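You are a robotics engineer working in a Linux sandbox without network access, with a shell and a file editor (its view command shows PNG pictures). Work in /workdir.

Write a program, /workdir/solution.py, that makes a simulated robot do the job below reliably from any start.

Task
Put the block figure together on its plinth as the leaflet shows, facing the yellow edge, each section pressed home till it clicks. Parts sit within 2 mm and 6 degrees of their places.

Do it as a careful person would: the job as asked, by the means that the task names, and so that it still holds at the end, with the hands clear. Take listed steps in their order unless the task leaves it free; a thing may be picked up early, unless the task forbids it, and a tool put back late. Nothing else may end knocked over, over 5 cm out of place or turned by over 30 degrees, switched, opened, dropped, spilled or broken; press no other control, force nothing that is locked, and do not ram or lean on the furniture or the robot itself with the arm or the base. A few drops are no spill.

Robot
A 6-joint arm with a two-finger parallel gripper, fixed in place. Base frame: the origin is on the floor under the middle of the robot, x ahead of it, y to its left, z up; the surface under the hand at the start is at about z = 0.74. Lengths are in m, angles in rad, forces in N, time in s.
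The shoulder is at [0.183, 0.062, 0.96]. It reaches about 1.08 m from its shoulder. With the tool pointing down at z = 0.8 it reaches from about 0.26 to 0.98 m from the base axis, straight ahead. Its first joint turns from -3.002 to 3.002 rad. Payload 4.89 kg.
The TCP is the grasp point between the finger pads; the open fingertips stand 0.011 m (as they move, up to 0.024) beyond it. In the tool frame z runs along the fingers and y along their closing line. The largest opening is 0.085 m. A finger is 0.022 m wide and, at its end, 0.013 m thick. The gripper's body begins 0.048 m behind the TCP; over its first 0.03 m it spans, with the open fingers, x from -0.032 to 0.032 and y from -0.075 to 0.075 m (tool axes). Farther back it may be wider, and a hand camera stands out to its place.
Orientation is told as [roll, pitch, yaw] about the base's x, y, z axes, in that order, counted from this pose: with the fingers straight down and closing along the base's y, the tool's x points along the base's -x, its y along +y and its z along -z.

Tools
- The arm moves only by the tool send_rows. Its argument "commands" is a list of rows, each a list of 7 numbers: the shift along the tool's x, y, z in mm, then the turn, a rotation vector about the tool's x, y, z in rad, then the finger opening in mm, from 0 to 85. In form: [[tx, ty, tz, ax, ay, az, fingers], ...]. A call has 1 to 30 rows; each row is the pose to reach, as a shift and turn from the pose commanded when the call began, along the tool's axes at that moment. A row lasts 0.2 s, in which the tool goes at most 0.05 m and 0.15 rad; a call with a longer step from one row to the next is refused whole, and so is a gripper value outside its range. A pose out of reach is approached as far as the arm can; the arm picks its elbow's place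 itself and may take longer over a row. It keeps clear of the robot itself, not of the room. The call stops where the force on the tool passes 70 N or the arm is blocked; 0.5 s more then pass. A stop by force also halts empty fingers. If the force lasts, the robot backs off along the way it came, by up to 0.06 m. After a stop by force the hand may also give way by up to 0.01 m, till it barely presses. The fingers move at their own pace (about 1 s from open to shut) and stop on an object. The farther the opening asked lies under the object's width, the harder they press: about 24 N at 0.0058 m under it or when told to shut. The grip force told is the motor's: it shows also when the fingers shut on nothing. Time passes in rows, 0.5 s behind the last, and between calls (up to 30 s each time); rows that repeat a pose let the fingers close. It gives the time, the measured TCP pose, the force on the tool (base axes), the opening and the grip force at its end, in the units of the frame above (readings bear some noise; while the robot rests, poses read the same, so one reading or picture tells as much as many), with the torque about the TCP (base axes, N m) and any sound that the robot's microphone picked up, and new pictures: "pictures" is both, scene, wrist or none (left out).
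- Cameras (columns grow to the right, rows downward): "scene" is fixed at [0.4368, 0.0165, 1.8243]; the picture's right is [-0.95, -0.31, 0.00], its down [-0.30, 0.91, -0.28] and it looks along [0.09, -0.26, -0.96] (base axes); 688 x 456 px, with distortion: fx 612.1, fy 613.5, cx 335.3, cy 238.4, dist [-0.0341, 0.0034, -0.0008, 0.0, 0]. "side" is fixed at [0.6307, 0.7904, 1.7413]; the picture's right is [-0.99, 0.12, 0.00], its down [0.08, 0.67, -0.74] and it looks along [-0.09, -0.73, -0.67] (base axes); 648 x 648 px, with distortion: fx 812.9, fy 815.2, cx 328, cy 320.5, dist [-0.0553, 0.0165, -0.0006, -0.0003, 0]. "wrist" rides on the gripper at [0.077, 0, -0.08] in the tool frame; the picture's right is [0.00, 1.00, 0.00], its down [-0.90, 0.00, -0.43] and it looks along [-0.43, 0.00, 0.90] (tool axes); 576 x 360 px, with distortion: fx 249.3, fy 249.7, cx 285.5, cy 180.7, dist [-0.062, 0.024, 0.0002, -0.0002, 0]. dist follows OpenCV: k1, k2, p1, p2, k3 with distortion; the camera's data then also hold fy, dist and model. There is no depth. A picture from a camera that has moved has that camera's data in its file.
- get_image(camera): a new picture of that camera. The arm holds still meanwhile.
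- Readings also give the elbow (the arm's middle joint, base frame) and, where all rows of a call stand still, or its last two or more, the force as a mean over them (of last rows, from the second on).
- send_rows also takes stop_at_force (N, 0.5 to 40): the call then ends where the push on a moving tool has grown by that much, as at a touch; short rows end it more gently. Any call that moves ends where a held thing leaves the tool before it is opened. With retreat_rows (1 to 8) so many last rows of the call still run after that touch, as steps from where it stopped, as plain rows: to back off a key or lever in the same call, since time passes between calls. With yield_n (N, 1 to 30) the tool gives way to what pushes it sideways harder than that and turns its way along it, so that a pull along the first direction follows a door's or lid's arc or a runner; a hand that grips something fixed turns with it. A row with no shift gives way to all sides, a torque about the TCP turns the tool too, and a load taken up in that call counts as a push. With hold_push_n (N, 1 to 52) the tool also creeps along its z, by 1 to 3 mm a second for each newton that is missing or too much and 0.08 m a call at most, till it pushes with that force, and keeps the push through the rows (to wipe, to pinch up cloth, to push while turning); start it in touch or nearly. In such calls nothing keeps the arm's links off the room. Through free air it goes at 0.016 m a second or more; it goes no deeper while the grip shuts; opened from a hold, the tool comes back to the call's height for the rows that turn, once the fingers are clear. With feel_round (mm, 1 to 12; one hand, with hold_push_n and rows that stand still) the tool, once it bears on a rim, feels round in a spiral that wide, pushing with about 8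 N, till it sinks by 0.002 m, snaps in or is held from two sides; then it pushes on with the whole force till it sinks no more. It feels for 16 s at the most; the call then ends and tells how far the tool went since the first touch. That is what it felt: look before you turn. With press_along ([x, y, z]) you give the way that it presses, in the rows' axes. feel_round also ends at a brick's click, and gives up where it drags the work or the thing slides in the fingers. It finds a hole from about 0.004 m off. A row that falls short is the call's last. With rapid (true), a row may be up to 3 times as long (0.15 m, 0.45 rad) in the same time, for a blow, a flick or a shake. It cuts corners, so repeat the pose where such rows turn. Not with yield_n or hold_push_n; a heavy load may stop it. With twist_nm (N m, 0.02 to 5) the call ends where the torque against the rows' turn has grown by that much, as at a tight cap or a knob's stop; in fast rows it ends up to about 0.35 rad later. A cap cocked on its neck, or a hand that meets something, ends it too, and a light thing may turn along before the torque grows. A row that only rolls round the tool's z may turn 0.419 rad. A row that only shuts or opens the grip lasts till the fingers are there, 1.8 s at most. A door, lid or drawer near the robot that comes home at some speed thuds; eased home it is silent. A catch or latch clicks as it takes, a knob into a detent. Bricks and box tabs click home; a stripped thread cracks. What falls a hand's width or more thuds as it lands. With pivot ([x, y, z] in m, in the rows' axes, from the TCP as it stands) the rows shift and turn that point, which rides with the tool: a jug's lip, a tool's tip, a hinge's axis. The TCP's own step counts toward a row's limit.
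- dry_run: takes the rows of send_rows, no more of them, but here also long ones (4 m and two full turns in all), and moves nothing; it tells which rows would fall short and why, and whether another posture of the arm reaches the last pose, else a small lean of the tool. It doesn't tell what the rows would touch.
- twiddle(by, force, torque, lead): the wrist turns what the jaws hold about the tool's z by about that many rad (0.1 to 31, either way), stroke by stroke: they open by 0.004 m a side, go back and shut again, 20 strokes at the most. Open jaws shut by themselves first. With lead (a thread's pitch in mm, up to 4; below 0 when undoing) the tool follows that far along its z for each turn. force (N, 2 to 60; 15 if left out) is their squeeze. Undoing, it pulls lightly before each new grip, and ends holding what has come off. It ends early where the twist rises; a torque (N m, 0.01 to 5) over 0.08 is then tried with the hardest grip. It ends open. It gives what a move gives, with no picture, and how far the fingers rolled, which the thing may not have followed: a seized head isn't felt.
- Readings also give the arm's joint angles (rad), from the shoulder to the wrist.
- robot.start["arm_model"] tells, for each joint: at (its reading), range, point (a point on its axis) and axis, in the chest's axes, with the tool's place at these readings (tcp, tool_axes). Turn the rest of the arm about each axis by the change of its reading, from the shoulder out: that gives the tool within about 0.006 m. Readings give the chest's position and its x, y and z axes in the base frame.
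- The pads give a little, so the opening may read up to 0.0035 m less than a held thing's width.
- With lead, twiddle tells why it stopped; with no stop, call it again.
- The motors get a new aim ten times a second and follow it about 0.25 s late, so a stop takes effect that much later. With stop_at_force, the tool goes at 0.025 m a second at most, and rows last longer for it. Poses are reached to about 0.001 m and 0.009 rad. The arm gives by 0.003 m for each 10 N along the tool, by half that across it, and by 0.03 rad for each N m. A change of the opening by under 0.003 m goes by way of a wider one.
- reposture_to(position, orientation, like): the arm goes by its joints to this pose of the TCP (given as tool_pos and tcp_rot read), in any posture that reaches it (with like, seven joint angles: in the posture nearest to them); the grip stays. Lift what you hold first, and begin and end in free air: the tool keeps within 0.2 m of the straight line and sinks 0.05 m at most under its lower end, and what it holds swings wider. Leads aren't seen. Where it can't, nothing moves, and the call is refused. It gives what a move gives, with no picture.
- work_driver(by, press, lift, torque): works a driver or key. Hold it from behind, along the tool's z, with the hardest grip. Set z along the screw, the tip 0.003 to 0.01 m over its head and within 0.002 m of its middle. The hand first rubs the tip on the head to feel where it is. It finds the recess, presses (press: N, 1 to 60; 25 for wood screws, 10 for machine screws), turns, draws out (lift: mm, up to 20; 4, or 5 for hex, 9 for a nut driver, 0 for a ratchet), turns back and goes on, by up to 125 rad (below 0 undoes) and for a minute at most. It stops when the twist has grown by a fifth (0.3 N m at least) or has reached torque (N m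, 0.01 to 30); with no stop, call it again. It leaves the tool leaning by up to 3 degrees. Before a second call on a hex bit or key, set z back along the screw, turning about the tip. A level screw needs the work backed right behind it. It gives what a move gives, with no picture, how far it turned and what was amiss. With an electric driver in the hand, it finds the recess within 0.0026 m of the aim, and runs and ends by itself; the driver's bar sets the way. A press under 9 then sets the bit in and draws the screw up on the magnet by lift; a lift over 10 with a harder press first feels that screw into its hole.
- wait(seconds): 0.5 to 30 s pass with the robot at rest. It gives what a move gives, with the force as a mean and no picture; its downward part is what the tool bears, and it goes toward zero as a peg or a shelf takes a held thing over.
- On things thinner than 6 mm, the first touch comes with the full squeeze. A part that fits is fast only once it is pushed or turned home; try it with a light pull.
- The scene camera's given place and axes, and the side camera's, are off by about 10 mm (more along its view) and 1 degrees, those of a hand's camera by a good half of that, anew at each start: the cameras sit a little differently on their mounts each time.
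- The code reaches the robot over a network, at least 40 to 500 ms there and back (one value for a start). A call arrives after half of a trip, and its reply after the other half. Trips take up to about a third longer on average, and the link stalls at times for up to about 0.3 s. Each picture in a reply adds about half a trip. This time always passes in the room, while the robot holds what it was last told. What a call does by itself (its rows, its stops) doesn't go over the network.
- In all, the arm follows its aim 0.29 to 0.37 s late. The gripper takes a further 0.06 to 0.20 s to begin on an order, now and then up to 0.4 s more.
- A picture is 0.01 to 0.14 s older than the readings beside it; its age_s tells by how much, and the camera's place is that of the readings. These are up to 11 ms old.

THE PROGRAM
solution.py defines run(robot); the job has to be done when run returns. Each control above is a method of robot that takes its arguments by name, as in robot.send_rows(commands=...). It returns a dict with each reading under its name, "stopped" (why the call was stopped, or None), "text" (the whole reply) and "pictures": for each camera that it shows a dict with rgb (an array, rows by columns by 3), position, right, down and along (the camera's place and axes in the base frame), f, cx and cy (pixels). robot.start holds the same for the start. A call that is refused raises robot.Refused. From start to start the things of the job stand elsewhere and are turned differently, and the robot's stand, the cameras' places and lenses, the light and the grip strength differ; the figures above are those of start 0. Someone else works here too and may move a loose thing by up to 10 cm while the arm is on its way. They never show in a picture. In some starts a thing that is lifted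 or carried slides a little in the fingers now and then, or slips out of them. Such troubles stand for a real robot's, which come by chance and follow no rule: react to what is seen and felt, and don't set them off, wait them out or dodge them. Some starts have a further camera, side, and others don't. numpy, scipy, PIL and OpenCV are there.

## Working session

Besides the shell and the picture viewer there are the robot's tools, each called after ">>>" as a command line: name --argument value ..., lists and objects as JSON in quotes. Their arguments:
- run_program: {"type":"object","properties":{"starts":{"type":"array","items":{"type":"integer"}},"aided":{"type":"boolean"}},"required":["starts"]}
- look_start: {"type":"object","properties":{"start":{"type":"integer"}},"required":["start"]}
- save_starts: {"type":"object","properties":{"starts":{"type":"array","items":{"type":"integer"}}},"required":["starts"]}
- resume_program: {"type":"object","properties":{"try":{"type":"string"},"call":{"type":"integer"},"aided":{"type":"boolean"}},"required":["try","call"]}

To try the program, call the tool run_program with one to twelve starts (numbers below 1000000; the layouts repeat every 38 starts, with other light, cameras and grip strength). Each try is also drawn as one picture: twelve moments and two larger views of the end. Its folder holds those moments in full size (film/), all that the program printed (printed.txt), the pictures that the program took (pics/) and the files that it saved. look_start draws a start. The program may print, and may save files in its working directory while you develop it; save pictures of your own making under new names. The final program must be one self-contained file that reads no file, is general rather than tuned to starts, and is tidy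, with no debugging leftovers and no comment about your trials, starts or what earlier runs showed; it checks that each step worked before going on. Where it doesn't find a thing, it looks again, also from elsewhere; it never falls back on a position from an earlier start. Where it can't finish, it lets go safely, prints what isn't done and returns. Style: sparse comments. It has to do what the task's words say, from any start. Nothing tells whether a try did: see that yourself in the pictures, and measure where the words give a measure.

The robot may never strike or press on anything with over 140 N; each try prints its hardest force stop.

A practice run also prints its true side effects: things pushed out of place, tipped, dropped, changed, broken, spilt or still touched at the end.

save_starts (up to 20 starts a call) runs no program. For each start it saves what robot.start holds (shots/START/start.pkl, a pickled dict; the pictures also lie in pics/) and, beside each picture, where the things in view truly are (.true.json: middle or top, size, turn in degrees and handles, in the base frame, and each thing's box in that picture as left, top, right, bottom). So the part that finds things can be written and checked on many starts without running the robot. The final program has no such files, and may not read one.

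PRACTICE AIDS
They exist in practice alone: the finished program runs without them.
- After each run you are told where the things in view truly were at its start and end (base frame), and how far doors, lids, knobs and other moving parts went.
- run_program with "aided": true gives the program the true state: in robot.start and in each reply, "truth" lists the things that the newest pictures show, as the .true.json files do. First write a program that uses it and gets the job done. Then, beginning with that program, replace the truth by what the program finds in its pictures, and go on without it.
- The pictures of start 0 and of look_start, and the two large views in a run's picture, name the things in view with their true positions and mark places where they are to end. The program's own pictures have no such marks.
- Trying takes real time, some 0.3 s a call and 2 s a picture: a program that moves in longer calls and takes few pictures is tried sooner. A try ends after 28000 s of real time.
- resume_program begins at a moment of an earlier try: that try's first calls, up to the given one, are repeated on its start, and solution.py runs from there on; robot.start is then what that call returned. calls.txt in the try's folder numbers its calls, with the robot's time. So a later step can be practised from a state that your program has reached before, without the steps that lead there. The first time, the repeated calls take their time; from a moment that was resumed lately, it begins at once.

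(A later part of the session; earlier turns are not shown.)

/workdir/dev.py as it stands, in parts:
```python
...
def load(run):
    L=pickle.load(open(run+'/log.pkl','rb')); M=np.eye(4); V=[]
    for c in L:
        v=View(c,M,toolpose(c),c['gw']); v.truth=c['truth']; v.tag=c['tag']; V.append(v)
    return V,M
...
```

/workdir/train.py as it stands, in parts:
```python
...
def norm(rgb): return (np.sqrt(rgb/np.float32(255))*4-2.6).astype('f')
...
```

View /workdir/start0/pics/000_scene.png

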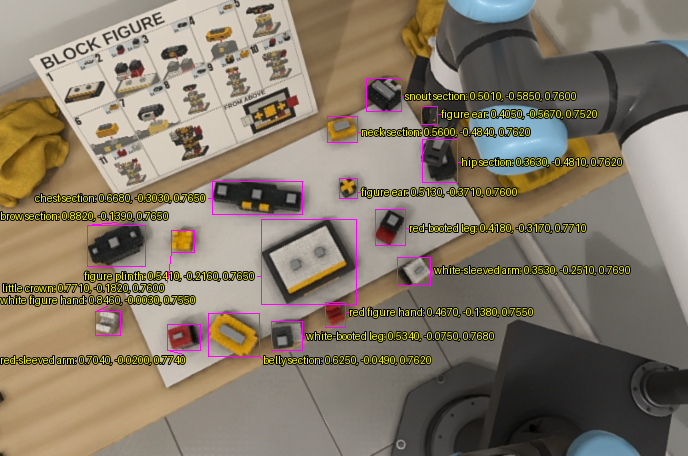

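View /workdir/start0/pics/000_wrist.png

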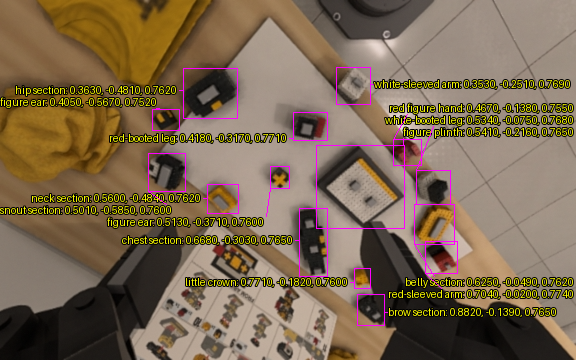

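```bash
cd /workdir && ls runs && export OPENBLAS_NUM_THREADS=1 && python3 - <<'E'
import pickle,glob,numpy as np
for r in sorted(glob.glob('runs/*')):
    try: L=pickle.load(open(r+'/log.pkl','rb'))
    except Exception as e: continue
    for i in range(1,len(L)):
        a,b=L[i-1]['truth'],L[i]['truth']
        if not a or not b: continue
        for x in b:
            c=[y for y in a if y['name']==x['name']]
            if not c: continue
            y=min(c,key=lambda y:np.linalg.norm(np.subtract(y['centre'],x['centre'])))
            d=np.subtract(x['centre'],y['centre'])
            if np.linalg.norm(d)>.02 and '006' not in r and x['name']!='figure ear': print(r,i,x['name'],d.round(3),y['yaw'],x['yaw'],y['tilt'],x['tilt'],'tcp-part',(np.subtract(L[i-1]['tool_pos'],y['centre'])).round(2),(np.subtract(L[i]['tool_pos'],y['centre'])).round(2))
E
cat runs/006*/calls.txt | head -40; cat runs/006*/printed.txt | head -60
```

```text
003_start4
004_start5
005_start5
006_start5
007_start38
007_start41
007_start42
007_start44
008_start46
008_start48
008_start49
008_start53
008_start55
008_start63
008_start64
008_start65
008_start67
008_start70
008_start73
008_start75
runs/008_start46 5 snout section [-0.061  0.029  0.   ] -37.0 -38.0 0 0 tcp-part [-0.09  0.01  0.21] [-0.   -0.02  0.08]
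runs/008_start49 18 white-booted leg [ 0.069 -0.008  0.   ] -85.0 -86.0 0 0 tcp-part [0.12 0.22 0.08] [-0.02 -0.11  0.08]
runs/008_start53 11 white-sleeved arm [0.06  0.032 0.   ] 20.0 21.0 0 0 tcp-part [ 0.09 -0.24  0.12] [0.03 0.16 0.08]
1 3.4 s send_rows
2 6.8 s send_rows
3 8.1 s wait
4 9.3 s send_rows
5 9.5 s get_image
6 11.6 s send_rows
7 14.9 s send_rows
8 16.1 s wait
9 17.3 s send_rows
10 17.4 s get_image
11 19.5 s send_rows
12 22.7 s send_rows
13 23.8 s wait
14 25.0 s send_rows
15 25.2 s get_image
16 27.3 s send_rows
17 30.4 s send_rows
18 31.5 s wait
19 32.7 s send_rows
20 32.9 s get_image
21 36.6 s send_rows
22 37.6 s send_rows
23 37.9 s get_image
24 39.4 s send_rows
25 41.0 s send_rows
26 42.3 s send_rows
27 42.5 s get_image
28 45.6 s send_rows
29 48.6 s send_rows
30 49.6 s send_rows
31 50.6 s send_rows
32 50.7 s get_image
33 52.7 s send_rows
34 61.1 s send_rows
35 61.2 s get_image
36 62.7 s send_rows
37 63.9 s send_rows
38 64.1 s get_image
39 66.5 s send_rows
40 67.6 s send_rows
('touch', 85, np.float64(0.7589758172181029)) 115.8 {'stopped': "stopped in row 14: the force on the tool changed by as much as was asked; the commanded pose now lies on the row's line, as far along as the tool got", 't': 6.8, 'tool_pos': [0.4698, -0.3699, 0.7588], 'tcp_rot': [0.0, 0.0, 0.0], 'ft_force': [0.2, 0.3, 1.1], 'moment': [0.01, 0.02, 0.0], 'gripper_width': 0.085, 'finger_force': 0.2, "joints allow a turn about the tool's z of": [4.014, -2.094], 'stopped in row 14': "the force on the tool changed by as much as was asked; the commanded pose now lies on the row's line, as far along as the tool got"}
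w 118.7 {'stopped': None, 't': 8.1, 'tool_pos': [0.4698, -0.3699, 0.7588], 'tcp_rot': [0.0, 0.0, 0.0], 'ft_force': [-0.2, -0.5, -0.5], 'mean force': [0.06, -0.03, 0.51], 'moment': [0.0, 0.0, -0.01], 'gripper_width': 0.085, 'finger_force': 0.2}
('touch', 48, np.float64(0.7692413357136418)) 125.7 {'stopped': "stopped in row 13: the force on the tool changed by as much as was asked; the commanded pose now lies on the row's line, as far along as the tool got", 't': 14.9, 'tool_pos': [0.4688, -0.3701, 0.7691], 'tcp_rot': [0.0, 0.0, 0.0], 'ft_force': [0.1, -0.4, -0.7], 'moment': [0.01, -0.02, 0.01], 'gripper_width': 0.0482, 'finger_force': 0.0, "joints allow a turn about the tool's z of": [4.014, -1.92], 'stopped in row 13': "the force on the tool changed by as much as was asked; the commanded pose now lies on the row's line, as far along as the tool got"}
w 128.6 {'stopped': None, 't': 16.1, 'tool_pos': [0.4688, -0.3701, 0.7691], 'tcp_rot': [0.0, 0.0, 0.0], 'ft_force': [-0.7, 0.4, 0.1], 'mean force': [-0.2, -0.06, 0.35], 'moment': [-0.04, -0.01, 0.02], 'gripper_width': 0.0482, 'finger_force': 0.0}
('touch', 24, np.float64(0.7718341666605573)) 135.2 {'stopped': "stopped in row 12: the force on the tool changed by as much as was asked; the commanded pose now lies on the row's line, as far along as the tool got", 't': 22.7, 'tool_pos': [0.4706, -0.3704, 0.7717], 'tcp_rot': [0.0, 0.0, 0.0], 'ft_force': [-0.1, -0.6, 0.6], 'moment': [0.0, -0.01, -0.02], 'gripper_width': 0.0245, 'finger_force': 0.1, "joints allow a turn about the tool's z of": [4.014, -2.094], 'stopped in row 12': "the force on the tool changed by as much as was asked; the commanded pose now lies on the row's line, as far along as the tool got"}
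w 137.9 {'stopped': None, 't': 23.8, 'tool_pos': [0.4706, -0.3704, 0.7717], 'tcp_rot': [0.0, 0.0, 0.0], 'ft_force': [0.0, 0.1, -0.4], 'mean force': [-0.02, -0.28, 0.2], 'moment': [0.03, -0.03, 0.01], 'gripper_width': 0.0245, 'finger_force': 0.1}
('touch', 0, np.float64(0.7718341666605573)) 146.2 {'stopped': "stopped in row 12: the force on the tool changed by as much as was asked; the commanded pose now lies on the row's line, as far along as the tool got", 't': 30.4, 'tool_pos': [0.4698, -0.3698, 0.7717], 'tcp_rot': [0.0, 0.0, 0.0], 'ft_force': [-0.6, 0.0, -0.1], 'moment': [0.01, 0.01, 0.01], 'gripper_width': 0.0, 'finger_force': 21.6, "joints allow a turn about the tool's z of": [4.014, -1.92], 'stopped in row 12': "the force on the tool changed by as much as was asked; the commanded pose now lies on the row's line, as far along as the tool got"}
w 149.5 {'stopped': None, 't': 31.5, 'tool_pos': [0.4698, -0.3698, 0.7717], 'tcp_rot': [0.0, 0.0, 0.0], 'ft_force': [0.0, 0.1, 0.1], 'mean force': [-0.01, -0.07, 0.24], 'moment': [0.01, -0.02, 0.01], 'gripper_width': 0.0, 'finger_force': 24.4}
===== white-booted leg
grip 162.1 {'stopped': None, 't': 41.0, 'tool_pos': [0.7301, 0.0612, 0.7896], 'tcp_rot': [0.0, 0.002, 1.895], 'ft_force': [0.6, -0.2, -0.1], 'moment': [0.01, 0.0, 0.02], 'gripper_width': 0.0321, 'finger_force': 31.8, "joints allow a turn about the tool's z of": [5.061, -1.047]}
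('hover', array([ 0.586 , -0.1807,  0.8133])) 179.9 {'stopped': None, 't': 50.6, 'tool_pos': [0.5862, -0.1811, 0.8248], 'tcp_rot': [-0.002, -0.002, -1.14], 'ft_force': [0.1, 0.2, 0.6], 'moment': [0.0, 0.0, -0.04], 'gripper_width': 0.0321, 'finger_force': 32.0, "joints allow a turn about the tool's z of": [2.443, -3.491]}
touch 185.4 {'stopped': "stopped in row 6: the force on the tool changed by as much as was asked; the commanded pose now lies on the row's line, as far along as the tool got", 't': 52.7, 'tool_pos': [0.5863, -0.1811, 0.8229], 'tcp_rot': [0.0, 0.0, -1.138], 'ft_force': [-0.7, -0.5, 0.0], 'moment': [0.01, -0.05, -0.02], 'gripper_width': 0.0321, 'finger_force': 31.7, "joints allow a turn about the tool's z of": [2.443, -3.491], 'stopped in row 6': "the force on the tool changed by as much as was asked; the commanded pose now lies on the row's line, as far along as the tool got"}
feel 208.8 {'stopped': 'stopped in row 5: it sank and bears again, or is held from two sides; the commanded pose is now the measured one', 't': 61.1, 'tool_pos': [0.5836, -0.1774, 0.8134], 'tcp_rot': [-0.002, 0.003, -1.14], 'ft_force': [-0.5, -0.3, -0.1], 'mean force': [-0.45, 0.14, 8.13], 'moment': [0.03, 0.01, 0.01], 'gripper_width': 0.0321, 'finger_force': 31.8, "joints allow a turn about the tool's z of": [2.443, -3.491], 'the tool went since the first touch': [-0.0028, 0.0037, -0.0094], 'heard': 'snap', 'stopped in row 5': 'it sank and bears again, or is held from two sides; the commanded pose is now the measured one'}
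t: 61.1
tool_pos: [0.5836, -0.1774, 0.8134]
tcp_rot: [-0.002, 0.003, -1.14]
ft_force: [-0.5, -0.3, -0.1]
mean force: [-0.45, 0.14, 8.13]
moment: [0.03, 0.01, 0.01]
gripper_width: 0.0321
finger_force: 31.8
joint angles: [-0.572, 0.424, 0.0, 1.984, 2.403, 1.571, 0.567]
elbow: [0.2113, -0.0882, 1.3447]
joints allow a turn about the tool's z of: [2.443, -3.491]
the tool went since the first touch: [-0.0028, 0.0037, -0.0094]
chest position: [0.0001, 0.0001, 0.96]
chest axes: [[1.0, 0.0, 0.0], [0.0, 1.0, 0.0], [0.0, 0.0, 1.0]]
heard: snap
stopped in row 5: it sank and bears again, or is held from two sides; the commanded pose is now the measured one
open 212.7 {'stopped': None, 't': 62.7, 'tool_pos': [0.5836, -0.1774, 0.8134], 'tcp_rot': [-0.002, 0.003, -1.14], 'ft_force': [-0.6, -0.1, 0.3], 'mean force': [0.21, 0.14, 0.08], 'moment': [-0.01, -0.01, 0.0], 'gripper_width': 0.0486, 'finger_force': 0.1, "joints allow a turn about the tool's z of": [2.443, -3.491]}
[{'name': 'figure plinth', 'centre': [0.594, -0.199, 0.765], 'size': [0.14, 0.105, 0.034], 'yaw': -65.0, 'tilt': 0, 'foot_top_z': [0.748, 0.781]}, {'name': 'white-booted leg', 'centre': [0.576, -0.181, 0.795], 'size': [0.032, 0.048, 0.046], 'yaw': -65.0, 'tilt': 0, 'foot_top_z': [0.772, 0.818]}]
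===== red-booted leg
grip 223.8 {'stopped': None, 't': 70.9, 'tool_pos': [0.4661, -0.4922, 0.7893], 'tcp_rot': [0.002, -0.002, -2.201], 'ft_force': [-0.7, 0.1, -0.4], 'moment': [-0.01, 0.01, -0.01], 'gripper_width': 0.0321, 'finger_force': 32.2, "joints allow a turn about the tool's z of": [1.92, -4.014]}
('hover', array([ 0.6029, -0.2169,  0.8133])) 235.7 {'stopped': None, 't': 76.9, 'tool_pos': [0.6027, -0.2168, 0.8253], 'tcp_rot': [-0.002, -0.003, -1.131], 'ft_force': [-0.5, 0.5, -0.4], 'moment': [0.01, 0.0, -0.01], 'gripper_width': 0.0321, 'finger_force': 31.5, "joints allow a turn about the tool's z of": [2.443, -3.491]}
touch 240.6 {'stopped': "stopped in row 7: the force on the tool changed by as much as was asked; the commanded pose now lies on the row's line, as far along as the tool got", 't': 79.2, 'tool_pos': [0.6034, -0.2168, 0.8229], 'tcp_rot': [0.002, 0.005, -1.131], 'ft_force': [0.2, 1.0, 0.3], 'moment': [0.01, -0.01, -0.03], 'gripper_width': 0.0321, 'finger_force': 31.9, "joints allow a turn about the tool's z of": [2.443, -3.491], 'stopped in row 7': "the force on the tool changed by as much as was asked; the commanded pose now lies on the row's line, as far along as the tool got"}
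feel 254.1 {'stopped': 'stopped in row 5: it sank and bears again, or is held from two sides; the commanded pose is now the measured one', 't': 85.4, 'tool_pos': [0.604, -0.2211, 0.8132], 'tcp_rot': [-0.002, 0.003, -1.131], 'ft_force': [0.5, 0.2, 1.5], 'mean force': [-0.77, 0.59, 8.03], 'moment': [-0.09, -0.04, 0.01], 'gripper_width': 0.0321, 'finger_force': 32.4, "joints allow a turn about the tool's z of": [2.443, -3.491], 'the tool went since the first touch': [0.0006, -0.0042, -0.0095], 'heard': 'snap', 'stopped in row 5': 'it sank and bears again, or is held from two sides; the commanded pose is now the measured one'}
t: 85.4
tool_pos: [0.604, -0.2211, 0.8132]
tcp_rot: [-0.002, 0.003, -1.131]
ft_force: [0.5, 0.2, 1.5]
mean force: [-0.77, 0.59, 8.03]
moment: [-0.09, -0.04, 0.01]
gripper_width: 0.0321
finger_force: 32.4
joint angles: [-0.616, 0.485, 0.0, 1.881, 2.365, 1.571, 0.515]
elbow: [0.2278, -0.1109, 1.3356]
joints allow a turn about the tool's z of: [2.443, -3.491]
the tool went since the first touch: [0.0006, -0.0042, -0.0095]
chest position: [0.0001, 0.0, 0.96]
chest axes: [[1.0, 0.0, 0.0], [0.0, 1.0, 0.0], [0.0, 0.0, 1.0]]
heard: snap
stopped in row 5: it sank and bears again, or is held from two sides; the commanded pose is now the measured one
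open 257.4 {'stopped': None, 't': 87.1, 'tool_pos': [0.604, -0.221, 0.8133], 'tcp_rot': [-0.002, 0.002, -1.131], 'ft_force': [0.2, 0.9, -0.2], 'mean force': [-0.27, -0.2, -0.06], 'moment': [-0.01, -0.02, 0.01], 'gripper_width': 0.0485, 'finger_force': 0.0, "joints allow a turn about the tool's z of": [2.443, -3.491]}
[{'name': 'figure plinth', 'centre': [0.594, -0.199, 0.765], 'size': [0.14, 0.105, 0.034], 'yaw': -65.0, 'tilt': 0, 'foot_top_z': [0.748, 0.781]}, {'name': 'red-booted leg', 'centre': [0.597, -0.224, 0.795], 'size': [0.032, 0.048, 0.046], 'yaw': -65.0, 'tilt': 0, 'foot_top_z': [0.772, 0.818]}]
===== hip section
grip 265.9 {'stopped': None, 't': 94.7, 'tool_pos': [0.5496, -0.3352, 0.7724], 'tcp_rot': [0.002, 0.005, -0.89], 'ft_force': [-0.6, 0.4, 0.7], 'moment': [0.03, 0.0, -0.04], 'gripper_width': 0.0481, 'finger_force': 31.2, "joints allow a turn about the tool's z of": [2.967, -2.967]}
('hover', array([ 0.5945, -0.1988,  0.8322])) 273.8 {'stopped': None, 't': 100.0, 'tool_pos': [0.5945, -0.1988, 0.8442], 'tcp_rot': [0.004, 0.005, -1.131], 'ft_force': [0.4, -0.7, -1.0], 'moment': [-0.01, 0.01, 0.02], 'gripper_width': 0.0481, 'finger_force': 31.3, "joints allow a turn about the tool's z of": [2.443, -3.491]}
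touch 278.0 {'stopped': "stopped in row 8: the force on the tool changed by as much as was asked; the commanded pose now lies on the row's line, as far along as the tool got", 't': 102.4, 'tool_pos': [0.5937, -0.199, 0.8408], 'tcp_rot': [0.004, 0.005, -1.131], 'ft_force': [-1.4, -0.2, -1.0], 'moment': [0.0, 0.03, 0.04], 'gripper_width': 0.0481, 'finger_force': 31.0, "joints allow a turn about the tool's z of": [2.443, -3.491], 'stopped in row 8': "the force on the tool changed by as much as was asked; the commanded pose now lies on the row's line, as far along as the tool got"}
feel 282.6 {'stopped': 'stopped in row 5: it sank and bears again, or is held from two sides; the commanded pose is now the measured one', 't': 105.2, 'tool_pos': [0.5937, -0.1989, 0.8326], 'tcp_rot': [-0.005, 0.005, -1.131], 'ft_force': [-0.3, -0.9, -0.2], 'mean force': [-2.92, 1.12, 8.5], 'moment': [0.0, 0.02, -0.02], 'gripper_width': 0.0481, 'finger_force': 31.7, "joints allow a turn about the tool's z of": [2.443, -3.491], 'the tool went since the first touch': [-0.0003, 0.0, -0.0079], 'heard': 'snap', 'stopped in row 5': 'it sank and bears again, or is held from two sides; the commanded pose is now the measured one'}
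t: 105.2
```

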